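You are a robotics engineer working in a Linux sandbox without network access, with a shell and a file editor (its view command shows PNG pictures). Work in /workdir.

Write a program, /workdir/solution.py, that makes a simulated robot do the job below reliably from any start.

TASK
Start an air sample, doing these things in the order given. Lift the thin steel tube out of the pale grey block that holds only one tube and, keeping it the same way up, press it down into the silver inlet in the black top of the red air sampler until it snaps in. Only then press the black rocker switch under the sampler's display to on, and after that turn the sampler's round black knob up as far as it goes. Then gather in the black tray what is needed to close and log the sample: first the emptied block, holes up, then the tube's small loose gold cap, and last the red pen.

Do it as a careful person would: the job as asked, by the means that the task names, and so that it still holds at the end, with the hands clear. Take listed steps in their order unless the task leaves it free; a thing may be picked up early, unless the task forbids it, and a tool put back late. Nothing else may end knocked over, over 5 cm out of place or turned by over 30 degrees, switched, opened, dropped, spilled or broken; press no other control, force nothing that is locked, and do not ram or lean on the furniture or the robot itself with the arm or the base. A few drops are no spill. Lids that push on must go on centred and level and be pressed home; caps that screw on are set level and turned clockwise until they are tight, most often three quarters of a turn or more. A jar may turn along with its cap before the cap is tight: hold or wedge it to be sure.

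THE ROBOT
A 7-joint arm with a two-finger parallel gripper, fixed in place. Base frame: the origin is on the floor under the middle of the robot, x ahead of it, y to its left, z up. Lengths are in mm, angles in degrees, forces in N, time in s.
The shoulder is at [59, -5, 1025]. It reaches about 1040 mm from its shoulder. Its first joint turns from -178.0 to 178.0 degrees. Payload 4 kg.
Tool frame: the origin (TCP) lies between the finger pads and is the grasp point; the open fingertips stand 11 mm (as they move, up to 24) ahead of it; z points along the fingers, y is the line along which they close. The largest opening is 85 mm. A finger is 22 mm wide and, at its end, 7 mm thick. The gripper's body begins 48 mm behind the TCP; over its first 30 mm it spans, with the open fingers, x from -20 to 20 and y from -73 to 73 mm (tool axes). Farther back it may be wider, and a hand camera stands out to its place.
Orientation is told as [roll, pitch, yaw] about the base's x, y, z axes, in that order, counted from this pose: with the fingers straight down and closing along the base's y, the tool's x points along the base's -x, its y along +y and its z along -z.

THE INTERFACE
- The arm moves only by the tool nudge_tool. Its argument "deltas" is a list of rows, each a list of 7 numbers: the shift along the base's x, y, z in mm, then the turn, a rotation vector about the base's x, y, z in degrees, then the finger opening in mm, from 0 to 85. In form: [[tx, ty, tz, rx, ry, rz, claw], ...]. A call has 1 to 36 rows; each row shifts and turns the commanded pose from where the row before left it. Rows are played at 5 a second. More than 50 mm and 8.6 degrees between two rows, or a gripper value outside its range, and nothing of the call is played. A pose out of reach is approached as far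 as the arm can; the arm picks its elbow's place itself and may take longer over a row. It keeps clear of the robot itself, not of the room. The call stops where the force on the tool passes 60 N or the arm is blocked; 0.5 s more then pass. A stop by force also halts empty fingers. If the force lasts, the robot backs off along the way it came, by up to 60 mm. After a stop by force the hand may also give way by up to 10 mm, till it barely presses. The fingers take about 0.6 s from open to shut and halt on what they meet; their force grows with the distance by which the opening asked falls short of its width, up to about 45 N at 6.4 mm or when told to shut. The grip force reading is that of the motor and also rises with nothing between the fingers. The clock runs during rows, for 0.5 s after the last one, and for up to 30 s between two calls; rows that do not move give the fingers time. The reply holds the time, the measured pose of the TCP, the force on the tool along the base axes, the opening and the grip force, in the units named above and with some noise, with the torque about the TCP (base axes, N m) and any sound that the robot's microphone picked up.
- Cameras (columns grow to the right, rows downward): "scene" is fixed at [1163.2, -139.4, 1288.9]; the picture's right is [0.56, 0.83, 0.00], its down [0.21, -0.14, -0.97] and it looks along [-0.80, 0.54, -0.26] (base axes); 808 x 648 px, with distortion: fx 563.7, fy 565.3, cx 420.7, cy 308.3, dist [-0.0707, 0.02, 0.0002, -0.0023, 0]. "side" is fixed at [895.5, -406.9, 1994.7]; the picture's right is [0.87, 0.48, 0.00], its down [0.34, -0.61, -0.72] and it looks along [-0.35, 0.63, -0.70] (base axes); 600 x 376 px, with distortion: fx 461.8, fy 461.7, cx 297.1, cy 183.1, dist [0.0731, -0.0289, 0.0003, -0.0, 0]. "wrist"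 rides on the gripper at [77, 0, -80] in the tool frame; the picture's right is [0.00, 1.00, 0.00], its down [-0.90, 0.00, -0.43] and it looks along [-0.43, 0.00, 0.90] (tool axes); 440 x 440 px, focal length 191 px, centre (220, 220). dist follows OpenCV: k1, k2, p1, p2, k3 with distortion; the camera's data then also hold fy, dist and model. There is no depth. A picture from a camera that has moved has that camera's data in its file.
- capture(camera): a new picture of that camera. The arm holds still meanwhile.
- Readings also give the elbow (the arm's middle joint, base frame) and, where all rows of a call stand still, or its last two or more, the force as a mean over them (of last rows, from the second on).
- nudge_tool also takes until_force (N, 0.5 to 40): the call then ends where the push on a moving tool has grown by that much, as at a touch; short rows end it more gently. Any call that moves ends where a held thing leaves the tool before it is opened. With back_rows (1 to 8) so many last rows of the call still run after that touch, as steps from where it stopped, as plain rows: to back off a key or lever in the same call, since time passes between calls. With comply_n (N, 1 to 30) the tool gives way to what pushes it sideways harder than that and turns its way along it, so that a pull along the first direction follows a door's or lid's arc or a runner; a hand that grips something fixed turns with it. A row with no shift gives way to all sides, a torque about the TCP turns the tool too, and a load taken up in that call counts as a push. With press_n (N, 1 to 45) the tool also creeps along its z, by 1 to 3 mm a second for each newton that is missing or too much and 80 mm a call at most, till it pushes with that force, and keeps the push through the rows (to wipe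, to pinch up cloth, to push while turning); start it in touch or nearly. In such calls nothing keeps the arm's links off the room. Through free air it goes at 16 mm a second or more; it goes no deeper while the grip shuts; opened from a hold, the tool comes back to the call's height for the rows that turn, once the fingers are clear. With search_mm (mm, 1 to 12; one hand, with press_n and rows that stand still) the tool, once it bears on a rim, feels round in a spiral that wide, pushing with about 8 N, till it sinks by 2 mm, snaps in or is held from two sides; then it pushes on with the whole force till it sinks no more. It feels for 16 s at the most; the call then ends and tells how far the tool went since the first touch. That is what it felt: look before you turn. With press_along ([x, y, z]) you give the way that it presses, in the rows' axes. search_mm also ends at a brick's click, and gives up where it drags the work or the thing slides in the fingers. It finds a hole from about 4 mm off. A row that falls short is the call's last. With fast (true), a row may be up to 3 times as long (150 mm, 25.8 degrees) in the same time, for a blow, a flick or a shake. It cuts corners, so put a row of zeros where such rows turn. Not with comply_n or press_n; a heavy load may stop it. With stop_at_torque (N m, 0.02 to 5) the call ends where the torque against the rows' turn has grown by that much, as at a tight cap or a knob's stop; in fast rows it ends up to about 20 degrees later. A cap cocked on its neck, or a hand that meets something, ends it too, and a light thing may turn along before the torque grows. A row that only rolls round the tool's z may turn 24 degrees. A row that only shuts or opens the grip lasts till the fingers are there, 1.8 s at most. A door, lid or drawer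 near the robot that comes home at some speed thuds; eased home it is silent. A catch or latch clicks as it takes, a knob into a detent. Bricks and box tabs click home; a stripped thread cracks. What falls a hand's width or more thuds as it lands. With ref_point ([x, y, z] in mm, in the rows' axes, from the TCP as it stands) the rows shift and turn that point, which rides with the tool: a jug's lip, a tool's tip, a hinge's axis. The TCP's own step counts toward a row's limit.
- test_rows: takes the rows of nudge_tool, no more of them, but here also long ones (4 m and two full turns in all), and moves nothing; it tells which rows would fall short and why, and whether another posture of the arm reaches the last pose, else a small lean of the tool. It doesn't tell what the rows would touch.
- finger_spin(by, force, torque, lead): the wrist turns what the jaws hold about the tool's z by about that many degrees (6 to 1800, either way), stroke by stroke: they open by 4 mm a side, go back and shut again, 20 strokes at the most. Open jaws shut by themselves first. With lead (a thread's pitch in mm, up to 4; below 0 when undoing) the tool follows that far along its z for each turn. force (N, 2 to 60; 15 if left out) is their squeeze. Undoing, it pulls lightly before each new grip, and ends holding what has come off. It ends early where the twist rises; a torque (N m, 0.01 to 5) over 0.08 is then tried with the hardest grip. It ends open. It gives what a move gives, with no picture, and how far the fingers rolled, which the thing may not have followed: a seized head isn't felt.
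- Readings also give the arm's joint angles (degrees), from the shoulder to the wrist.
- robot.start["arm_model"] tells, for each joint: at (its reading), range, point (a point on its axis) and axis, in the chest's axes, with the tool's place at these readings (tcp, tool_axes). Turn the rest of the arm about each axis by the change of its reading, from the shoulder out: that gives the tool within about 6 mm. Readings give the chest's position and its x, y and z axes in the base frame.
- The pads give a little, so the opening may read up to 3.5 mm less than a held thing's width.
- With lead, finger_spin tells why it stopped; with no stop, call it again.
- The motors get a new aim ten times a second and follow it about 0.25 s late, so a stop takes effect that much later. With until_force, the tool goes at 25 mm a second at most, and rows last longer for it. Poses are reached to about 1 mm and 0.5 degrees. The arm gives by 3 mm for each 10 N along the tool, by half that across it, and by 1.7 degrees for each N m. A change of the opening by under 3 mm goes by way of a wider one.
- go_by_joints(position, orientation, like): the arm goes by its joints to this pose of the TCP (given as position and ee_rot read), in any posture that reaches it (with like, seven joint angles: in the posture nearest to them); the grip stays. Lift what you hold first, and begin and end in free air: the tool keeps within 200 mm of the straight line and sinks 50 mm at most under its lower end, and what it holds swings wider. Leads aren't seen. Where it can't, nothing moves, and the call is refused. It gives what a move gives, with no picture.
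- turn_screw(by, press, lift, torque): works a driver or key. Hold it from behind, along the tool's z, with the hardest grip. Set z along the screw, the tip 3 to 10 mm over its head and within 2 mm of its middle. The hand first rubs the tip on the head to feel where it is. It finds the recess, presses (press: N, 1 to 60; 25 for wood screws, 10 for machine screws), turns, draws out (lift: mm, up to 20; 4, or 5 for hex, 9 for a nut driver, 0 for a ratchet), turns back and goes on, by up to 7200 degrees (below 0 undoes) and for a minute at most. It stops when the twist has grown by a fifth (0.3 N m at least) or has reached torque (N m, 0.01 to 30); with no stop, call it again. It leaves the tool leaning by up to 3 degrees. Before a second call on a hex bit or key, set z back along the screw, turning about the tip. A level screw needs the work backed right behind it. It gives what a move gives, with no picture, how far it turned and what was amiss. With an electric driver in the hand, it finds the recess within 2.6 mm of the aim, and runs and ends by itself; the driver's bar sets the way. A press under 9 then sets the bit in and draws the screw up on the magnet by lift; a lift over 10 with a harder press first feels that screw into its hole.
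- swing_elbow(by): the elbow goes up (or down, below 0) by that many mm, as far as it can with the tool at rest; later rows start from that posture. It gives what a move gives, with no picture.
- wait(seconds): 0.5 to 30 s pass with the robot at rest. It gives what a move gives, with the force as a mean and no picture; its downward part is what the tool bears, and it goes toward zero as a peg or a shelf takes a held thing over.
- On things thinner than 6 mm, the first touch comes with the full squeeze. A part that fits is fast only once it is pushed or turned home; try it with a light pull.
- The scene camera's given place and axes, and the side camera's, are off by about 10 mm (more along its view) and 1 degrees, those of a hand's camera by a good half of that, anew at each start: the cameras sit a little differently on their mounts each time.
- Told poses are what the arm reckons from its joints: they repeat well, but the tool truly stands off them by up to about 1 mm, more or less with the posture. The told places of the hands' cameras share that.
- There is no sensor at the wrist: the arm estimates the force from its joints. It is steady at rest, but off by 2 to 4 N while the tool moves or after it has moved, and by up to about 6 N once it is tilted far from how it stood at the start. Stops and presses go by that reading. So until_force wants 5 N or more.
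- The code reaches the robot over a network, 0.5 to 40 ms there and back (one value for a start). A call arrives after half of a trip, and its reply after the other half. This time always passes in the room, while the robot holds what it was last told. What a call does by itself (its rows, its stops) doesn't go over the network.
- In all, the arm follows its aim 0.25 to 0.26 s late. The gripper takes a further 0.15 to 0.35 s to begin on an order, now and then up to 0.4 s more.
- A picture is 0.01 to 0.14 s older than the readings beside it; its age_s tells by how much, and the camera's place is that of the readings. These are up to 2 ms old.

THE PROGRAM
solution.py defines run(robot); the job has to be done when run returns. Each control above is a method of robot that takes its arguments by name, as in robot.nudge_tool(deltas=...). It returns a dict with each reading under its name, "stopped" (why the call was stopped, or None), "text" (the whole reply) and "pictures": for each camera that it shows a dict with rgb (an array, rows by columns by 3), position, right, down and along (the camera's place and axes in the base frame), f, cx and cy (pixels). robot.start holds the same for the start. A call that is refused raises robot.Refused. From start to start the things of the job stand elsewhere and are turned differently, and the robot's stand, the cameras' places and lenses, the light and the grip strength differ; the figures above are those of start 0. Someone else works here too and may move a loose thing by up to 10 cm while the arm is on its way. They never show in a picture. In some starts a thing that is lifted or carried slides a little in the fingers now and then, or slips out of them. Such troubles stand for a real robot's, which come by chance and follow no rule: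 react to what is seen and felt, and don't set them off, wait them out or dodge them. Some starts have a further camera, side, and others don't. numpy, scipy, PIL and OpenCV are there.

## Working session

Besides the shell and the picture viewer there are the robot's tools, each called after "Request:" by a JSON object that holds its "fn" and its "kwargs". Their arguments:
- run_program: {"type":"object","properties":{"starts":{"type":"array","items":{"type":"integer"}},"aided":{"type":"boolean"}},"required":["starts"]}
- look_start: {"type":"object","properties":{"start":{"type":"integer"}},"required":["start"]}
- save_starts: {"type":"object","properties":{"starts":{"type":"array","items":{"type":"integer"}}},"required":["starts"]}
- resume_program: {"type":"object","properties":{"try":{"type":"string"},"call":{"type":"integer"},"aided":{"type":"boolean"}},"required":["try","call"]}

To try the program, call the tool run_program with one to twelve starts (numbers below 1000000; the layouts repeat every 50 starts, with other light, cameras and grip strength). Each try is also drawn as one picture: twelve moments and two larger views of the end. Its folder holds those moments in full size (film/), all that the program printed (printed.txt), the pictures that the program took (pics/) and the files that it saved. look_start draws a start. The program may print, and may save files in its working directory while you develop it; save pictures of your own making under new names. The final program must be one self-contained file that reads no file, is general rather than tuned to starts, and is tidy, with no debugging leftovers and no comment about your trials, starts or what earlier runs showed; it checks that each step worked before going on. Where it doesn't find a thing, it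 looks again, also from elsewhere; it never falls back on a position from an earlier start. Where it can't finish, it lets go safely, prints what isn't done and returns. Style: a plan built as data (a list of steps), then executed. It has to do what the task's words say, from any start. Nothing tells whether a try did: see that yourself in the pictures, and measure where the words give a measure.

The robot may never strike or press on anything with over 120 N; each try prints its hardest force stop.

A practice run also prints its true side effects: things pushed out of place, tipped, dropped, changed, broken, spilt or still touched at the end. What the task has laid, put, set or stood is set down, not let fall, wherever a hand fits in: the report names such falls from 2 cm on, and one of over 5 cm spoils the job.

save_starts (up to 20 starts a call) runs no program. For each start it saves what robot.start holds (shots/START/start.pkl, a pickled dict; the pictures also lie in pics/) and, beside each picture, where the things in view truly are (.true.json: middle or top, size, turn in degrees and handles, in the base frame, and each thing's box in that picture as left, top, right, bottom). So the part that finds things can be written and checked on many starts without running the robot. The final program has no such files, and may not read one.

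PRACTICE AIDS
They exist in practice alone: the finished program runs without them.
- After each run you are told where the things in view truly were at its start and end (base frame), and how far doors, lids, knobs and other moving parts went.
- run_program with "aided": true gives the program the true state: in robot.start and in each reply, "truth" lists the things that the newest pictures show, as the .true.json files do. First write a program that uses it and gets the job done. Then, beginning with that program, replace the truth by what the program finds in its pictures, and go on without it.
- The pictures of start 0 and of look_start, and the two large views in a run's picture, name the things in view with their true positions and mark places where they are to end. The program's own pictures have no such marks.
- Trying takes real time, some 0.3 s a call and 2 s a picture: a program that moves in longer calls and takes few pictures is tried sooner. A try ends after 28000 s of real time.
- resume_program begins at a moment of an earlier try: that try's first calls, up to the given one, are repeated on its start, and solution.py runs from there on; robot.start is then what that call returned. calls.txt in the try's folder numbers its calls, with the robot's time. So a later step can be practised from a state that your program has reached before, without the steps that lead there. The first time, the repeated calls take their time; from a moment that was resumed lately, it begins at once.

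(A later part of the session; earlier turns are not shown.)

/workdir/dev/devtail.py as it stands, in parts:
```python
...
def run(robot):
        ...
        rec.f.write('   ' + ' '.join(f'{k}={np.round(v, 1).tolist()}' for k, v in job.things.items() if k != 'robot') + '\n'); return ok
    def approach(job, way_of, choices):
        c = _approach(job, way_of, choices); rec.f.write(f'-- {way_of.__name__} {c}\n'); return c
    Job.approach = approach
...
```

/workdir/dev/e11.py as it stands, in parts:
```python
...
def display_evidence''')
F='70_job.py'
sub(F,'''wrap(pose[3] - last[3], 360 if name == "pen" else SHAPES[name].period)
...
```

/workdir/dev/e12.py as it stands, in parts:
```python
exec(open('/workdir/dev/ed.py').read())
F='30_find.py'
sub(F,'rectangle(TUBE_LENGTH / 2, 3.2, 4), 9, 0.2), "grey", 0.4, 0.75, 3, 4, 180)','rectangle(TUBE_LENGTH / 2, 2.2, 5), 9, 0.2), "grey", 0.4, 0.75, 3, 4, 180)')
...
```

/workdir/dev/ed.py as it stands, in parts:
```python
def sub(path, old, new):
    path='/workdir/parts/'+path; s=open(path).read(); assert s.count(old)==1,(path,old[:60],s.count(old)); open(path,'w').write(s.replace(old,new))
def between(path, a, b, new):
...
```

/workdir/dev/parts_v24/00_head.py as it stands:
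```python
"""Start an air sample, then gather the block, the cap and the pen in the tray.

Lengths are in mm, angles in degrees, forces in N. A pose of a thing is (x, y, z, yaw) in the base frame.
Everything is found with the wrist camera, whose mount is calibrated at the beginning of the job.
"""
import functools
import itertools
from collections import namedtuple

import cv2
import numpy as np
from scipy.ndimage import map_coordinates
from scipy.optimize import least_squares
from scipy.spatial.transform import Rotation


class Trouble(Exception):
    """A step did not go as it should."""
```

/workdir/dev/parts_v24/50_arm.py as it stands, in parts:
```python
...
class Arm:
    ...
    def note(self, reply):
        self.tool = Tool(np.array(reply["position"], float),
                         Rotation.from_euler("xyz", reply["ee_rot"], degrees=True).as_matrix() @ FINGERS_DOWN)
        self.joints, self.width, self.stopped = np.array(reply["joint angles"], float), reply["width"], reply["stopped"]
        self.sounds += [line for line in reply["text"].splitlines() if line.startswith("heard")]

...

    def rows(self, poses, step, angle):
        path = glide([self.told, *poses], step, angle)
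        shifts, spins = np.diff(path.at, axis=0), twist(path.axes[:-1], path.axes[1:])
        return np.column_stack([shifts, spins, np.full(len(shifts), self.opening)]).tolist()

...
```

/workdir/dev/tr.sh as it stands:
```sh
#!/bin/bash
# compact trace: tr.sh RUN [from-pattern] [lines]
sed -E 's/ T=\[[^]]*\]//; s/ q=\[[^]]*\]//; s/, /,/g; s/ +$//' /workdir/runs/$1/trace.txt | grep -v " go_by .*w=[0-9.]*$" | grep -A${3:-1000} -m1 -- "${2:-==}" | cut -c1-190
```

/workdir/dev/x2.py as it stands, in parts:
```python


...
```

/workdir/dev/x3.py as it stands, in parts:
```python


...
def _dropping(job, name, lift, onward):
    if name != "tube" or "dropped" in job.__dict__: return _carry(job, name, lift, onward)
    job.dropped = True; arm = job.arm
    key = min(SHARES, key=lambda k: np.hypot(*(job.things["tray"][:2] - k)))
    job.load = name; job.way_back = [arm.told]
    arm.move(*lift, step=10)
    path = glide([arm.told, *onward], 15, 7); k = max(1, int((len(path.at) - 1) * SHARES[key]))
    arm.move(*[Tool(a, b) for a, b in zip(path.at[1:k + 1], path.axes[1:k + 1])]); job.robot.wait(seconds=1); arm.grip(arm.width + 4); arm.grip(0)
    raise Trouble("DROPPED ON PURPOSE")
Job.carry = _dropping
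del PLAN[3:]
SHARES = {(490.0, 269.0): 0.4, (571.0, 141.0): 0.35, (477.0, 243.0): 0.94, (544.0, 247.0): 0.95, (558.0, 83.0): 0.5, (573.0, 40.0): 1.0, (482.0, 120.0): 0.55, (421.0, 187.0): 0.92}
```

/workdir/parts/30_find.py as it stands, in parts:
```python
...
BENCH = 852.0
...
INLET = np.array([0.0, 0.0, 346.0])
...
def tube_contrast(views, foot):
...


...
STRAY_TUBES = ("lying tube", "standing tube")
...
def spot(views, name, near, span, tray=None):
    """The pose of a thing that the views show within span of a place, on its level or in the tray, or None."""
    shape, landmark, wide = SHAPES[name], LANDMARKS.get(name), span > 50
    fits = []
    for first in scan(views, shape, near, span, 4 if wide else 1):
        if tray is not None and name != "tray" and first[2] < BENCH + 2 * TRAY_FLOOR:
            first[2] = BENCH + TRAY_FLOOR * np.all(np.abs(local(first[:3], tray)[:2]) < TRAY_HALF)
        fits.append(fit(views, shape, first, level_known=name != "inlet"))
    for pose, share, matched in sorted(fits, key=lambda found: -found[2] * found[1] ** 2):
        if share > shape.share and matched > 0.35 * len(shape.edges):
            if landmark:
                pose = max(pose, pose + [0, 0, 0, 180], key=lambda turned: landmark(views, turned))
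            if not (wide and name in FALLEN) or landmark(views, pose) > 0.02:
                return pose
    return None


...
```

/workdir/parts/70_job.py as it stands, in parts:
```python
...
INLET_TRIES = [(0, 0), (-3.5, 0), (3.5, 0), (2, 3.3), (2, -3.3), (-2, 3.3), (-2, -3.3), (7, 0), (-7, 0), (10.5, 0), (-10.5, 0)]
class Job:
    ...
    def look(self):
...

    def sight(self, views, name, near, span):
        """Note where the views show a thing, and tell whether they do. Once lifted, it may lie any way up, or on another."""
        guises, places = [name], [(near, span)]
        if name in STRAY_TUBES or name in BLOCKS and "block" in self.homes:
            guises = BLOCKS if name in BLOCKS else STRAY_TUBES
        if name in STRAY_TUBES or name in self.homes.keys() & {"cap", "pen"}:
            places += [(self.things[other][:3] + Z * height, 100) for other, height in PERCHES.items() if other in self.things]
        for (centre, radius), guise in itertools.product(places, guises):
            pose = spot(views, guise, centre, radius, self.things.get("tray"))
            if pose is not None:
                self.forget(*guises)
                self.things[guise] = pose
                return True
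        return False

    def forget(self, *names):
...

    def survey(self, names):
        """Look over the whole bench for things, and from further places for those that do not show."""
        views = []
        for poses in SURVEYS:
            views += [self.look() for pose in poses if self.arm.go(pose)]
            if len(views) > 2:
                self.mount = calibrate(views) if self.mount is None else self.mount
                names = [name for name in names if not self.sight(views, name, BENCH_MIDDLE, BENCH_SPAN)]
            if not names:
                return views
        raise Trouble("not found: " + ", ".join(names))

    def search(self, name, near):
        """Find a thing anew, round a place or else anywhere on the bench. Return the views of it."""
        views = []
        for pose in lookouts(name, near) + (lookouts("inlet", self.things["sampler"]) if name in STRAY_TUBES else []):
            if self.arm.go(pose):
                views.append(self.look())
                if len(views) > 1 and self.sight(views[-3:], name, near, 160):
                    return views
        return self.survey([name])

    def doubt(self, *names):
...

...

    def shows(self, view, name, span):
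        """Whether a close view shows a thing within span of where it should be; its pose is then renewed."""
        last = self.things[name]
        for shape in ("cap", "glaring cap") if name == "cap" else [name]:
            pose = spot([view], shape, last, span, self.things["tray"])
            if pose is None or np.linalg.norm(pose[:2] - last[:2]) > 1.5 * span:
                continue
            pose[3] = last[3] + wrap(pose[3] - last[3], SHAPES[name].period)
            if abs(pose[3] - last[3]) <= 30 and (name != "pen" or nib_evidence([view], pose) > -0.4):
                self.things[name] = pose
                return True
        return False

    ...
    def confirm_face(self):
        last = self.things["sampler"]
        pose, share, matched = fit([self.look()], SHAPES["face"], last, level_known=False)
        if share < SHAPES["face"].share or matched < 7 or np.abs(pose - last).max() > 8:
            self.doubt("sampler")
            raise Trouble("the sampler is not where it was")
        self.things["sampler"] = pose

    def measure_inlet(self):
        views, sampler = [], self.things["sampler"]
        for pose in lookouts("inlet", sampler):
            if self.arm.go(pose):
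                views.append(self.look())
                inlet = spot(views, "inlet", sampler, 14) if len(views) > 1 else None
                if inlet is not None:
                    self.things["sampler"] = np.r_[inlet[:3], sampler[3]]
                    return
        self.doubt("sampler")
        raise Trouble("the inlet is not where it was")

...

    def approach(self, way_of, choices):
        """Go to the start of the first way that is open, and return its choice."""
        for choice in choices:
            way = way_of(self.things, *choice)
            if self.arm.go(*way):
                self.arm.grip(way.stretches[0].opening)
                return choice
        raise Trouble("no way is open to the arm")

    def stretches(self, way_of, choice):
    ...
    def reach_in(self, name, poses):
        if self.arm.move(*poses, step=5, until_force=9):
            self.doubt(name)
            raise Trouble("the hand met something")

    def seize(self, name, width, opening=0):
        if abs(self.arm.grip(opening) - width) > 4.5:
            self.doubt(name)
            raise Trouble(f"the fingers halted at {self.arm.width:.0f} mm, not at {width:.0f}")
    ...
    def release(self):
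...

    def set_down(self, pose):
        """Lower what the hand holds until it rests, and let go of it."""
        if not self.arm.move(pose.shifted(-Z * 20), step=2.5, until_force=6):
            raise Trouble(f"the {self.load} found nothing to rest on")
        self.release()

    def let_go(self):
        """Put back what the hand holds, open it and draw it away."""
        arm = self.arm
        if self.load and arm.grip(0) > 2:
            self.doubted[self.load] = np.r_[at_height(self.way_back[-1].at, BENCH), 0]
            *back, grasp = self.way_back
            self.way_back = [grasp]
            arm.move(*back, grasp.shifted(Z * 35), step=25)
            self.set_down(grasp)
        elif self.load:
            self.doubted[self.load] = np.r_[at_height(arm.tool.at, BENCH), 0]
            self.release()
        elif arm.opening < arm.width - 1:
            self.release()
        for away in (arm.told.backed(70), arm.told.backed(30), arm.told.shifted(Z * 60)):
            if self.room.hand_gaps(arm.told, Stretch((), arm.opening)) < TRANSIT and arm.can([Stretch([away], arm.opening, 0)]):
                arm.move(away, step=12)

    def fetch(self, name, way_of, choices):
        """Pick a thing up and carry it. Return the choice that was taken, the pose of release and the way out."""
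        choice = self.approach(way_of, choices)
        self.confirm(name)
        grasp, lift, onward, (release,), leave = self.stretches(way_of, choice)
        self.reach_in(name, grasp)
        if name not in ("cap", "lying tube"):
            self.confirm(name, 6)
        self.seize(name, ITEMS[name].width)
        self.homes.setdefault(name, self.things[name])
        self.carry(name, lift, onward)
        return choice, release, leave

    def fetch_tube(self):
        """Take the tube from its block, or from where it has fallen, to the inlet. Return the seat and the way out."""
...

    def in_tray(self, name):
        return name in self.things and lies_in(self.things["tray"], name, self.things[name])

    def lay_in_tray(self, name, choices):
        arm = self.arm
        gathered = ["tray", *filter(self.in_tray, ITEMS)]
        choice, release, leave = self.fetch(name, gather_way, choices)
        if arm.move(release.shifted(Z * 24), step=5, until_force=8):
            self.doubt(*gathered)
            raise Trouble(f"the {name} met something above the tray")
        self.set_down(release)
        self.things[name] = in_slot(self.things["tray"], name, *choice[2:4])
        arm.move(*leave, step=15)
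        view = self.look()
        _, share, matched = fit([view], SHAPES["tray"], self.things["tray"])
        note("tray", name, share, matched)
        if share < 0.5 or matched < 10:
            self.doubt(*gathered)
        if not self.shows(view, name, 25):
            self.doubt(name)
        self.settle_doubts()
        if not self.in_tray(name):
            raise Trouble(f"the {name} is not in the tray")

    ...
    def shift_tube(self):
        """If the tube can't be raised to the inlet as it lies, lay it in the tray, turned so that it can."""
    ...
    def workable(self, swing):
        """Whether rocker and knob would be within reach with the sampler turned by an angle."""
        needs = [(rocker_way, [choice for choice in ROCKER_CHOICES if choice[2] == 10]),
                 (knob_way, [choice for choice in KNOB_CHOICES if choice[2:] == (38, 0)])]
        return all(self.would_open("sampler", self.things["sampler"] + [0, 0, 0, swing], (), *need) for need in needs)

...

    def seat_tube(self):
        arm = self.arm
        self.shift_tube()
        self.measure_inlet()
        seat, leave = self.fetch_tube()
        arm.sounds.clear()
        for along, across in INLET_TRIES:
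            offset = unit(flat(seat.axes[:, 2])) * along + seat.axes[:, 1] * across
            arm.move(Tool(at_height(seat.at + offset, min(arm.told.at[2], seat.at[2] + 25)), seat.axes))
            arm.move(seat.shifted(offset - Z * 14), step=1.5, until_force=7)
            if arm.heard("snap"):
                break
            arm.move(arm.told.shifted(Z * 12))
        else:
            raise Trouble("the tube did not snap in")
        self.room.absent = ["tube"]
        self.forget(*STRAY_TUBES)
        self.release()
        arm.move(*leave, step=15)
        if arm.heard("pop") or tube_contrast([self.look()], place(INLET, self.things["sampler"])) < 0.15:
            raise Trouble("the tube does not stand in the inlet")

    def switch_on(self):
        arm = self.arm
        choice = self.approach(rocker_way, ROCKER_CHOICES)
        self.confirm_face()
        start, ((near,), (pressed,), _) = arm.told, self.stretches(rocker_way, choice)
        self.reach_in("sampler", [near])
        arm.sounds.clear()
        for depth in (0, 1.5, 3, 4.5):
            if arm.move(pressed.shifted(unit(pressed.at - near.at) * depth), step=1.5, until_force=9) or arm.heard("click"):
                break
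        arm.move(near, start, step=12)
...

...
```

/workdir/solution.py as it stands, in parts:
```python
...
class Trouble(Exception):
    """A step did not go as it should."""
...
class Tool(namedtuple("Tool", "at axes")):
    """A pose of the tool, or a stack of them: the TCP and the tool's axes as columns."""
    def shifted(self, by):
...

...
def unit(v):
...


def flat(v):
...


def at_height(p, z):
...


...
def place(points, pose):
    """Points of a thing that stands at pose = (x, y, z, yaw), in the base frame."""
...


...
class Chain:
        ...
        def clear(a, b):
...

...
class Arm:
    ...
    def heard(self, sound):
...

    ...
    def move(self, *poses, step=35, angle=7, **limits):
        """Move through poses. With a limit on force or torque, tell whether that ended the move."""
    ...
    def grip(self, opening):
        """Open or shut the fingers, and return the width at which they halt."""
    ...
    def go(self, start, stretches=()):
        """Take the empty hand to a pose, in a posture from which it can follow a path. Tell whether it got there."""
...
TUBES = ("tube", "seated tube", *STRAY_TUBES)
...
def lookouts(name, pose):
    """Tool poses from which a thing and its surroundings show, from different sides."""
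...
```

```bash
cd /workdir; cat > dev/e13.py <<'E'
exec(open('/workdir/dev/ed.py').read())
F='30_find.py'
sub(F,'''    fits = []
    for first in scan''','''    fits, enough = [], len(shape.edges) * (1.2 if wide and name in STRAY_TUBES else 0.35)
    for first in scan''')
sub(F,'matched > 0.35 * len(shape.edges):','matched > enough:')
F='70_job.py'
sub(F,'''    def sight(self''','''    def views_from(self, poses):
        return (self.look() for pose in poses if self.arm.go(pose))

    def sight(self''')
sub(F,'views += [self.look() for pose in poses if self.arm.go(pose)]','views += self.views_from(poses)')
between(F,'''        for pose in lookouts(name, near) +''','''        return self.survey([name])''','''        for view in self.views_from(lookouts(name, near) + lookouts("inlet", self.things["sampler"]) * (name in STRAY_TUBES)):
            views.append(view)
            if len(views) > 1 and self.sight(views[-3:], name, near, 160):
                return views
''')
between(F,'''        for pose in lookouts("inlet", sampler):''','''        self.doubt("sampler")
        raise Trouble("the inlet''','''        for view in self.views_from(lookouts("inlet", sampler)):
            views.append(view)
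            inlet = spot(views, "inlet", sampler, 14) if len(views) > 1 else None
            if inlet is not None:
                self.things["sampler"] = np.r_[inlet[:3], sampler[3]]
                return
''')
sub(F,'''    def approach(self, way_of, choices):
        """Go to the start of the first way that is open, and return its choice."""''','''    def approach(self, name, way_of, choices):
        """Go to the start of the first way to a thing that is open, and return its choice."""''')
sub(F,'''                return choice
        raise Trouble("no way is open to the arm")''','''                return choice
        self.doubt(name)
        raise Trouble(f"no way to the {name} is open to the arm")''')
s=open('/workdir/parts/'+F).read()
s=s.replace('self.approach(way_of, choices)','self.approach(name, way_of, choices)')
for w in ('nut_way','rocker_way','knob_way'): s=s.replace(f'self.approach({w}',f'self.approach("sampler", {w}')
open('/workdir/parts/'+F,'w').write(s)
sub(F,'''            raise Trouble("the hand met something")
''','''            raise Trouble("the hand met something")
        if name == "lying tube":  # so thin that the fingertips have to rest on the surface
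            self.arm.grip(12)
            self.arm.move(poses[-1].shifted(-Z * 6), step=1, until_force=5)
''')
between(F,'    def set_down','''        for away in (arm''','''    def lower(self, pose):
        """Lower what the hand holds, and tell whether it has come to rest."""
        return self.arm.move(pose.shifted(-Z * 20), step=2.5, until_force=6)

    def let_go(self):
        """Put back what the hand holds, open it and draw it away."""
        arm = self.arm
        if self.load and not (self.load in TUBES and arm.heard("snap")):
            held, (*back, grasp) = arm.grip(0) > 2, self.way_back
            self.doubted[self.load] = np.r_[at_height((grasp if held else arm.tool).at, BENCH), 0]
            if held and not arm.move(*back, grasp.shifted(Z * 35), step=25, until_force=15):
                self.lower(grasp)
        if self.load or arm.opening < arm.width - 1:
            self.release()
''')
sub(F,'''        self.set_down(release)
''','''        if not self.lower(release):
            raise Trouble(f"the {name} found nothing to rest on")
        self.release()
''')
between(F,'    def seat_tube','    def switch_on','''    def seat_tube(self):
        arm = self.arm
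        if not arm.heard("snap"):
            self.shift_tube()
            self.measure_inlet()
            self.press_in(*self.fetch_tube())
        self.room.absent = ["tube"]
        self.forget(*STRAY_TUBES)
        sampler = self.things["sampler"]
        views = itertools.chain([self.look()], self.views_from(lookouts("inlet", sampler)))
        if arm.heard("pop") or not any(tube_contrast([view], place(INLET, sampler)) > 0.15 for view in views):
            arm.sounds.clear()
            self.doubted["tube"] = sampler
            raise Trouble("the tube does not stand in the inlet")

''')
sub(F,'''    def in_tray''','''    def press_in(self, seat, leave):
        """Press the held tube down, at places round the inlet's middle, until it snaps in; then leave it."""
        arm = self.arm
        for along, across in INLET_TRIES:
            offset = unit(flat(seat.axes[:, 2])) * along + seat.axes[:, 1] * across
            over = Tool(at_height(seat.at + offset, min(arm.told.at[2] + 12, seat.at[2] + 25)), seat.axes)
            if not arm.heard("snap"):
                arm.move(Tool(at_height(arm.told.at, over.at[2]), seat.axes), over)
                arm.move(seat.shifted(offset - Z * 14), step=1.5, until_force=7)
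        if not arm.heard("snap"):
            raise Trouble("the tube did not snap in")
        self.release()
        arm.move(*leave, step=15)

    def in_tray''')
s=open('/workdir/dev/devtail.py').read()
s=s.replace('def approach(job, way_of, choices):','def approach(job, name, way_of, choices):').replace('_approach(job, way_of, choices)','_approach(job, name, way_of, choices)')
open('/workdir/dev/devtail.py','w').write(s)
E
python dev/e13.py
python - <<'E'
s=open('/workdir/dev/x3.py').read()
s=s.replace('''job.robot.wait(seconds=1); arm.grip(arm.width + 4); arm.grip(0)
''','''job.robot.wait(seconds=1); arm.grip(arm.width + 4); arm.move(arm.told.shifted(Z * 25))
''')
s=s.replace('(558.0, 83.0): 0.5','(558.0, 83.0): 0.62').replace('(490.0, 269.0): 0.4','(490.0, 269.0): 0.25')
open('/workdir/dev/x3.py','w').write(s)
E
./build.sh; cat dev/x3.py >> solution.py
```

```text
1594 solution.py
```

Request:
{"fn": "run_program", "kwargs": {"starts": [12,11,18,19,20,8], "aided": true}}

```text
start 12: the program ran to its end; ended at 208 s after 126 calls; force stops 0; side effects: sampler knob was not taken as far as it goes; picture: runs/027_start12/film.png
truly, at the start (base frame, mm): air sampler middle [478.0, 572.0, 1025.0], turned 19.0 degrees; sampler switch middle [460.0, 470.0, 1026.0], turned to -11.0 degrees (shut -11.0, open 11.0); flow knob middle [546.0, 496.0, 1026.0], turned to -0.0 degrees (shut 0.0, open 180.0); tube block middle [99.0, 607.0, 867.0], turned -104.0 degrees; black tray top [571.0, 141.0, 854.0], turned -58.0 degrees; tube cap middle [262.0, 445.0, 858.0], turned -45.0 degrees; pen middle [339.0, 334.0, 857.0], turned -172.0 degrees; black tray middle [571.0, 141.0, 877.0], turned -58.0 degrees
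truly, at the end (base frame, mm): air sampler middle [478.0, 572.0, 1025.0], turned 19.0 degrees; sampler switch middle [460.0, 470.0, 1026.0], turned to -11.0 degrees (shut -11.0, open 11.0); flow knob middle [546.0, 496.0, 1026.0], turned to 0.0 degrees (shut 0.0, open 180.0); tube block middle [99.0, 607.0, 867.0], turned -104.0 degrees; black tray top [571.0, 141.0, 854.0], turned -58.0 degrees; tube cap middle [262.0, 445.0, 858.0], turned -45.0 degrees; pen middle [339.0, 334.0, 857.0], turned -172.0 degrees; sorbent tube middle [483.0, 558.0, 1246.0], turned -132.0 degrees
truly, parts that move: sampler switch turns from -11 (shut) to 11 (open) degrees: -11 at the start, -11 to -11 on the way, -11 at the end; flow knob turns from 0 (shut) to 180 (open) degrees: -0 at the start, -0 to -0 on the way, 0 at the end
press the tube into the inlet: DROPPED ON PURPOSE
The job is done.

start 11: the program ran to its end; ended at 320 s after 206 calls; force stops 0; side effects: sampler knob was not taken as far as it goes; picture: runs/027_start11/film.png
truly, at the start (base frame, mm): air sampler middle [463.0, 768.0, 1025.0], turned -18.0 degrees; sampler switch middle [387.0, 697.0, 1026.0], turned to -11.0 degrees (shut -11.0, open 11.0); flow knob middle [472.0, 666.0, 1026.0], turned to -0.0 degrees (shut 0.0, open 180.0); tube block middle [169.0, 672.0, 867.0], turned -105.0 degrees; black tray top [477.0, 243.0, 854.0], turned -56.0 degrees; tube cap middle [262.0, 516.0, 858.0], turned -45.0 degrees; pen middle [339.0, 373.0, 857.0], turned -132.0 degrees; black tray middle [477.0, 243.0, 877.0], turned -56.0 degrees
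truly, at the end (base frame, mm): air sampler middle [463.0, 768.0, 1025.0], turned -18.0 degrees; sampler switch middle [387.0, 697.0, 1026.0], turned to -11.0 degrees (shut -11.0, open 11.0); flow knob middle [472.0, 666.0, 1026.0], turned to -0.0 degrees (shut 0.0, open 180.0); tube block middle [169.0, 672.0, 867.0], turned -105.0 degrees; black tray top [477.0, 243.0, 854.0], turned -56.0 degrees; tube cap middle [262.0, 516.0, 858.0], turned -45.0 degrees; pen middle [339.0, 373.0, 857.0], turned -132.0 degrees; sorbent tube middle [458.0, 754.0, 1246.0], turned -133.0 degrees
truly, parts that move: sampler switch turns from -11 (shut) to 11 (open) degrees: -11 at the start, -11 to -11 on the way, -11 at the end; flow knob turns from 0 (shut) to 180 (open) degrees: -0 at the start, -0 to -0 on the way, -0 at the end; record drawer slides from 0 (shut) to 360 (open) mm: 0 at the start, 0 to 0 on the way, 0 at the end; sample drawer slides from 0 (shut) to 360 (open) mm: 0 at the start, 0 to 0 on the way, 0 at the end
press the tube into the inlet: DROPPED ON PURPOSE
press the tube into the inlet: the standing tube slipped out
The job is done.

start 18: the program ran to its end; ended at 853 s after 507 calls; force stops 0; side effects: sampler knob was not taken as far as it goes; picture: runs/027_start18/film.png
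truly, at the start (base frame, mm): air sampler middle [357.0, 556.0, 1025.0], turned -140.0 degrees; sampler switch middle [337.0, 658.0, 1026.0], turned to -11.0 degrees (shut -11.0, open 11.0); flow knob middle [266.0, 603.0, 1026.0], turned to -0.0 degrees (shut 0.0, open 180.0); tube block middle [6.0, 559.0, 867.0], turned -58.0 degrees; black tray top [573.0, 40.0, 854.0], turned 106.0 degrees; tube cap middle [226.0, 410.0, 858.0], turned -45.0 degrees; pen middle [319.0, 207.0, 857.0], turned 16.0 degrees; black tray middle [573.0, 40.0, 877.0], turned 106.0 degrees
truly, at the end (base frame, mm): air sampler middle [361.0, 557.0, 1025.0], turned -114.0 degrees; sampler switch middle [298.0, 640.0, 1026.0], turned to -11.0 degrees (shut -11.0, open 11.0); flow knob middle [259.0, 559.0, 1026.0], turned to 0.0 degrees (shut 0.0, open 180.0); tube block middle [6.0, 559.0, 867.0], turned -58.0 degrees; black tray top [573.0, 40.0, 854.0], turned 106.0 degrees; tube cap middle [226.0, 410.0, 858.0], turned -45.0 degrees; pen middle [319.0, 207.0, 857.0], turned 16.0 degrees; sorbent tube middle [347.0, 563.0, 1246.0], turned -73.0 degrees
truly, parts that move: sampler switch turns from -11 (shut) to 11 (open) degrees: -11 at the start, -11 to -11 on the way, -11 at the end; flow knob turns from 0 (shut) to 180 (open) degrees: -0 at the start, -0 to -0 on the way, 0 at the end; record drawer slides from 0 (shut) to 360 (open) mm: 0 at the start, 0 to 0 on the way, 0 at the end; sample drawer slides from 0 (shut) to 360 (open) mm: 0 at the start, 0 to 0 on the way, 0 at the end; safety drawer slides from 0 (shut) to 360 (open) mm: 0 at the start, 0 to 0 on the way, 0 at the end; lab balance tare button slides from 0 (shut) to 2 (open) mm: -0 at the start, -0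 to -0 on the way, -0 at the end; lab balance side door slides from 0 (shut) to 108 (open) mm: 0 at the start, 0 to 0 on the way, 0 at the end
press the tube into the inlet: DROPPED ON PURPOSE
press the tube into the inlet: not found: standing tube
press the tube into the inlet: the standing tube is not where it was
press the tube into the inlet: the standing tube is not where it was
press the tube into the inlet: the tube does not stand in the inlet
The job is done.

start 19: the program ran to its end; ended at 240 s after 136 calls; force stops 0; side effects: sampler knob was not taken as far as it goes; picture: runs/027_start19/film.png
truly, at the start (base frame, mm): air sampler middle [339.0, 631.0, 1025.0], turned 62.0 degrees; sampler switch middle [395.0, 544.0, 1026.0], turned to -11.0 degrees (shut -11.0, open 11.0); flow knob middle [440.0, 621.0, 1026.0], turned to -0.0 degrees (shut 0.0, open 180.0); tube block middle [69.0, 566.0, 867.0], turned -109.0 degrees; black tray top [482.0, 120.0, 854.0], turned -65.0 degrees; tube cap middle [191.0, 445.0, 858.0], turned -45.0 degrees; pen middle [346.0, 298.0, 857.0], turned 86.0 degrees; black tray middle [482.0, 120.0, 877.0], turned -65.0 degrees; beaker of silica gel middle [863.0, 99.0, 899.0], turned -45.0 degrees; petri dish middle [552.0, 354.0, 859.0], turned -45.0 degrees
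truly, at the end (base frame, mm): air sampler middle [339.0, 631.0, 1025.0], turned 62.0 degrees; sampler switch middle [395.0, 544.0, 1026.0], turned to -11.0 degrees (shut -11.0, open 11.0); flow knob middle [440.0, 621.0, 1026.0], turned to 0.0 degrees (shut 0.0, open 180.0); tube block middle [69.0, 566.0, 867.0], turned -109.0 degrees; black tray top [482.0, 120.0, 854.0], turned -65.0 degrees; tube cap middle [191.0, 445.0, 858.0], turned -45.0 degrees; pen middle [346.0, 298.0, 857.0], turned 86.0 degrees; sorbent tube middle [352.0, 624.0, 1246.0], turned -163.0 degrees
truly, parts that move: sampler switch turns from -11 (shut) to 11 (open) degrees: -11 at the start, -11 to -11 on the way, -11 at the end; flow knob turns from 0 (shut) to 180 (open) degrees: -0 at the start, -0 to -0 on the way, 0 at the end; lab balance tare button slides from 0 (shut) to 2 (open) mm: -0 at the start, -0 to -0 on the way, -0 at the end; lab balance side door slides from 0 (shut) to 108 (open) mm: 0 at the start, 0 to 0 on the way, 0 at the end
press the tube into the inlet: DROPPED ON PURPOSE
The job is done.

start 20: the program ran to its end; ended at 317 s after 181 calls; force stops 0; side effects: sampler knob was not taken as far as it goes; picture: runs/027_start20/film.png
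truly, at the start (base frame, mm): air sampler middle [360.0, 638.0, 1025.0], turned 39.0 degrees; sampler switch middle [379.0, 535.0, 1026.0], turned to -11.0 degrees (shut -11.0, open 11.0); flow knob middle [451.0, 590.0, 1026.0], turned to -0.0 degrees (shut 0.0, open 180.0); tube block middle [40.0, 643.0, 867.0], turned 39.0 degrees; black tray top [421.0, 187.0, 854.0], turned -132.0 degrees; tube cap middle [156.0, 481.0, 858.0], turned -45.0 degrees; pen middle [242.0, 402.0, 857.0], turned 30.0 degrees; black tray middle [421.0, 187.0, 877.0], turned -132.0 degrees; beaker of silica gel middle [827.0, 134.0, 899.0], turned -45.0 degrees; lab balance tare button middle [772.0, 305.0, 913.0], slid to -0.0 (shut 0.0, open 2.0); petri dish middle [516.0, 389.0, 859.0], turned -45.0 degrees
truly, at the end (base frame, mm): air sampler middle [360.0, 638.0, 1025.0], turned 39.0 degrees; sampler switch middle [379.0, 535.0, 1026.0], turned to -11.0 degrees (shut -11.0, open 11.0); flow knob middle [451.0, 590.0, 1026.0], turned to -0.0 degrees (shut 0.0, open 180.0); tube block middle [39.0, 643.0, 867.0], turned 39.0 degrees; black tray top [421.0, 187.0, 854.0], turned -132.0 degrees; tube cap middle [156.0, 481.0, 858.0], turned -45.0 degrees; pen middle [242.0, 402.0, 857.0], turned 30.0 degrees; sorbent tube middle [370.0, 626.0, 1246.0], turned 17.0 degrees
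truly, parts that move: sampler switch turns from -11 (shut) to 11 (open) degrees: -11 at the start, -11 to -11 on the way, -11 at the end; flow knob turns from 0 (shut) to 180 (open) degrees: -0 at the start, -0 to -0 on the way, -0 at the end; lab balance tare button slides from 0 (shut) to 2 (open) mm: -0 at the start, -0 to -0 on the way, -0 at the end; lab balance side door slides from 0 (shut) to 108 (open) mm: 0 at the start, 0 to 0 on the way, 0 at the end
press the tube into the inlet: DROPPED ON PURPOSE
The job is done.

start 8: the program ran to its end; ended at 247 s after 149 calls; force stops 0; side effects: sampler knob was not taken as far as it goes; picture: runs/027_start8/film.png
truly, at the start (base frame, mm): air sampler middle [383.0, 676.0, 1025.0], turned 27.0 degrees; sampler switch middle [380.0, 571.0, 1026.0], turned to -11.0 degrees (shut -11.0, open 11.0); flow knob middle [462.0, 610.0, 1026.0], turned to -0.0 degrees (shut 0.0, open 180.0); tube block middle [59.0, 800.0, 867.0], turned 97.0 degrees; black tray top [490.0, 269.0, 854.0], turned 158.0 degrees; tube cap middle [226.0, 552.0, 858.0], turned -45.0 degrees; pen middle [228.0, 482.0, 857.0], turned -45.0 degrees; black tray middle [490.0, 269.0, 877.0], turned 158.0 degrees
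truly, at the end (base frame, mm): air sampler middle [383.0, 676.0, 1025.0], turned 27.0 degrees; sampler switch middle [380.0, 571.0, 1026.0], turned to -11.0 degrees (shut -11.0, open 11.0); flow knob middle [462.0, 610.0, 1026.0], turned to -0.0 degrees (shut 0.0, open 180.0); tube block middle [59.0, 800.0, 867.0], turned 97.0 degrees; black tray top [490.0, 269.0, 854.0], turned 158.0 degrees; tube cap middle [226.0, 552.0, 858.0], turned -45.0 degrees; pen middle [228.0, 482.0, 857.0], turned -45.0 degrees; sorbent tube middle [390.0, 662.0, 1246.0], turned 94.0 degrees
truly, parts that move: sampler switch turns from -11 (shut) to 11 (open) degrees: -11 at the start, -11 to -11 on the way, -11 at the end; flow knob turns from 0 (shut) to 180 (open) degrees: -0 at the start, -0 to -0 on the way, -0 at the end
press the tube into the inlet: DROPPED ON PURPOSE
The job is done.
```

```bash
cd /workdir; dev/tr.sh 027_start18 "tube_way" 700 | grep -E "^(--|>>>|   )|heard|w=[0-9]\.|w=1[01]\." | cut -c1-200 | head -60; echo; dev/tr.sh 027_start11 "DROPPED" 700 | grep -A8 -E "^--" | cut -c1-170 | head -40; for r in 12 19 20 8; do echo "# $r"; dev/tr.sh 027_start$r DROPPED 700 | grep -A14 -E "^-- " | grep -E "^--|as was|heard" | cut -c1-130; done
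```

```text
-- tube_way (70,20,20,0.5,0)
93 nudge 2 t=146.8 p=[-12.9,589.1,924.8] F=[0.1,0.4,0.9] w=5.9
94 nudge 5 t=148.4 p=[-12.6,588.9,969.5] F=[-0.9,0.1,0.9] w=5.9
95 nudge 36 t=156.3 p=[278.4,564.5,1303.1] F=[-2.3,1.2,2.9] w=5.9
96 nudge 5 t=157.8 p=[346.8,559.0,1299.3] F=[-2.3,1.8,3.1] w=5.9
98 nudge 2 t=160.8 p=[346.2,559.0,1299.2] F=[-1.9,1.7,3.4] w=10.1
99 nudge 1 t=161.5 p=[346.7,558.4,1323.6] F=[-1.1,1.7,2.6] w=10.1
>>> press the tube into the inlet: DROPPED ON PURPOSE
100 nudge 2 t=162.9 p=[346.6,558.3,1323.8] F=[-1.0,1.6,2.3] w=0.0
>>> press the tube into the inlet: not found: standing tube
-- tube_way (70,0,0,0.5,0)
>>> press the tube into the inlet: the standing tube is not where it was
-- tube_way (70,0,0,0.5,0)
>>> press the tube into the inlet: the standing tube is not where it was
-- tube_way (70,0,0,0.5,0)
400 nudge 2 t=681.5 p=[346.2,562.3,1257.3] F=[-1.8,-2.6,3.3] w=5.9 ['heard: snap']
401 nudge 2 t=682.5 p=[345.7,564.2,1272.3] F=[-1.1,0.6,3.3] w=5.9 ['heard: pop']
402 nudge 5 t=684.2 p=[344.2,558.2,1297.8] F=[-1.4,1.3,2.7] w=5.9
>>> press the tube into the inlet: the tube does not stand in the inlet
-- tube_way (70,0,0,0.5,0)
483 nudge 2 t=812.1 p=[346.6,563.0,1257.2] F=[-0.3,0.3,2.9] w=5.6
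484 nudge 2 t=813.1 p=[346.2,563.0,1272.8] F=[-0.2,0.6,3.7] w=5.6
485 nudge 5 t=814.8 p=[344.0,559.1,1299.7] F=[-0.6,0.3,2.7] w=5.6
488 nudge 2 t=816.9 p=[344.5,558.7,1289.7] F=[-1.0,0.2,2.7] w=5.6
489 nudge 27 t=822.8 p=[344.1,558.0,1257.0] F=[-0.4,1.1,9.2] w=5.6
490 nudge 2 t=823.7 p=[342.8,556.0,1263.5] F=[-0.9,1.8,2.7] w=5.6
491 nudge 9 t=826.1 p=[342.6,555.2,1257.0] F=[-0.3,1.6,9.3] w=5.6
492 nudge 2 t=827.0 p=[346.0,561.9,1263.9] F=[-1.0,-0.3,3.3] w=5.6
493 nudge 9 t=829.3 p=[345.4,561.2,1257.1] F=[-0.2,1.2,8.2] w=5.6
494 nudge 2 t=830.4 p=[350.6,557.3,1264.6] F=[0.1,0.1,2.2] w=5.6
495 nudge 9 t=832.8 p=[348.4,558.6,1256.9] F=[-0.4,0.5,7.8] w=5.6
496 nudge 2 t=834.4 p=[341.3,562.3,1264.5] F=[-0.9,-0.3,3.2] w=5.6
497 nudge 9 t=836.8 p=[340.9,562.1,1257.0] F=[-0.3,0.4,7.4] w=5.6
498 nudge 2 t=837.7 p=[345.4,555.3,1264.2] F=[0.0,0.5,2.9] w=5.6
499 nudge 9 t=840.0 p=[344.8,555.3,1257.0] F=[-0.5,-0.2,7.9] w=5.6
500 nudge 2 t=841.7 p=[338.4,559.3,1265.4] F=[-1.6,1.4,3.0] w=5.6
501 nudge 9 t=844.1 p=[340.5,558.5,1257.0] F=[-1.6,0.2,6.4] w=5.6
502 nudge 2 t=845.2 p=[347.1,564.5,1265.5] F=[-1.1,-0.3,2.8] w=5.6
503 nudge 9 t=847.5 p=[347.9,565.7,1257.5] F=[0.6,1.5,7.1] w=5.6 ['heard: snap']
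   tray=[572.6,39.6,852.0,105.7] cap=[227.2,410.2,852.0,22.5] pen=[298.7,202.6,852.0,15.1] sampler=[346.9,563.0,852.4,245.9] block=[6.9,559.3,852.0,302.3]
>>> The job is done.

-- tube_way (70,0,0,0.5,0)
147 picture 21
148 nudge 21 t=244.2 p=[415.6,742.8,1257.9] F=[-1.2,-2.7,0.4] w=40.0
150 picture 22
151 nudge 2 t=246.7 p=[415.8,743.8,1258.0] F=[-1.6,-2.6,0.8] w=5.9
152 nudge 2 t=247.6 p=[415.8,743.1,1272.7] F=[-1.4,-0.9,0.5] w=5.9
153 nudge 5 t=249.1 p=[456.6,749.1,1299.3] F=[-1.6,-0.6,0.0] w=0.0
>>> press the tube into the inlet: the standing tube slipped out
154 nudge 2 t=249.8 p=[457.1,748.9,1299.1] F=[-1.3,-0.6,0.2] w=0.0  stopped in row 1: the held thing left the tool; the commanded pose is now the measured one
--
-- tube_way (70,0,0,0.5,0)
192 picture 29
193 nudge 21 t=306.1 p=[415.2,739.7,1257.7] F=[-2.0,-1.1,0.5] w=40.0
195 picture 30
196 nudge 2 t=308.6 p=[415.1,739.4,1258.0] F=[-1.5,-0.5,0.5] w=5.9
197 nudge 2 t=309.5 p=[414.9,739.2,1272.8] F=[-1.7,-1.1,-0.9] w=5.9
198 nudge 5 t=311.0 p=[457.1,748.9,1300.7] F=[-1.2,-1.1,0.5] w=5.9
200 picture 31
201 nudge 2 t=312.9 p=[456.7,748.3,1291.0] F=[-1.2,-0.4,-0.5] w=5.9
# 12
-- lying_tube_way (102,25,0.6,0)
113 nudge 7 t=186.3 p=[210.2,702.7,877.8] F=[-1.0,0.9,1.5] w=12.0  stopped in row 6: the force on the tool changed by as much as w
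122 nudge 27 t=203.3 p=[476.4,537.9,1257.5] F=[-1.8,1.0,-0.7] w=6.4 ['heard: snap'] stopped in row 23: the force on the tool chang
# 19
-- tube_way (70,-20,0,0.75,0)
128 nudge 27 t=227.2 p=[350.4,617.0,1263.2] F=[4.6,-0.3,0.3] w=6.0  stopped in row 24: the force on the tool changed by as much as
130 nudge 17 t=231.4 p=[348.1,615.5,1263.4] F=[2.8,-1.9,-1.9] w=6.0  stopped in row 14: the force on the tool changed by as much a
132 nudge 17 t=235.2 p=[350.6,620.9,1266.1] F=[1.3,-3.3,0.8] w=6.0 ['heard: snap'] stopped in row 12: the force on the tool change
# 20
-- tube_way (70,0,0,0.5,0)
177 nudge 27 t=312.6 p=[368.1,623.0,1265.6] F=[3.7,0.8,-0.2] w=6.0 ['heard: snap'] stopped in row 21: the force on the tool change
# 8
-- tube_way (70,0,0,0.5,0)
145 nudge 27 t=242.7 p=[388.7,657.8,1263.8] F=[-0.5,2.2,0.6] w=6.0 ['heard: snap'] stopped in row 21: the force on the tool change
```

```bash
cd /workdir; cat > dev/e14.py <<'E'
exec(open('/workdir/dev/ed.py').read())
F='70_job.py'
s=open('/workdir/parts/'+F).read()
s=s.replace('arm.heard("snap")','self.snapped()').replace('if arm.heard("pop") or not any','if not self.snapped() or not any')
s=s.replace('arm.heard("click")','"click" in arm.sounds').replace('if not "click" in arm.sounds','if "click" not in arm.sounds')
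open('/workdir/parts/'+F,'w').write(s)
sub(F,'''    def shows(self, view''','''    def snapped(self):
        """Whether the tube has been heard to snap in, and not to pop out since."""
        return [sound for sound in self.arm.sounds if sound in ("snap", "pop")][-1:] == ["snap"]

    def shows(self, view''')
F='50_arm.py'
between(F,'''        self.sounds += [line''','''    def rows''','''        for line in reply["text"].splitlines():
            if line.startswith("heard"):
                self.sounds += re.findall("snap|pop|click", line)

''')
sub('00_head.py','import itertools\n','import itertools\nimport re\n')
E
python dev/e14.py; grep -n "heard\|sounds" parts/*; cat runs/*/trace.txt | grep -o "\['heard[^]]*\]" | sort | uniq -c
sed -i 's/DROPS = .*/DROPS = {"tube": 25, "block": 50, "cap": 50, "pen": 30}/' dev/x2.py; ./build.sh; cat dev/x2.py >> solution.py
```

```text
parts/50_arm.py:109:        self.opening, self.sounds = 85.0, []
parts/50_arm.py:118:            if line.startswith("heard"):
parts/50_arm.py:119:                self.sounds += re.findall("snap|pop|click", line)
parts/70_job.py:88:        """Whether the tube has been heard to snap in, and not to pop out since."""
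parts/70_job.py:89:        return [sound for sound in self.arm.sounds if sound in ("snap", "pop")][-1:] == ["snap"]
parts/70_job.py:350:            arm.sounds.clear()
parts/70_job.py:360:        arm.sounds.clear()
parts/70_job.py:362:            if arm.move(pressed.shifted(unit(pressed.at - near.at) * depth), step=1.5, until_force=9) or "click" in arm.sounds:
parts/70_job.py:365:        if "click" not in arm.sounds:
     32 ['heard: click']
      3 ['heard: pop']
     48 ['heard: snap']
     18 ['heard: thud']
      1 ['heard: thud, thud']
      1 ['heard: thud, thud, thud']
      1 ['heard: thud, thud, thud, thud']
1598 solution.py
```

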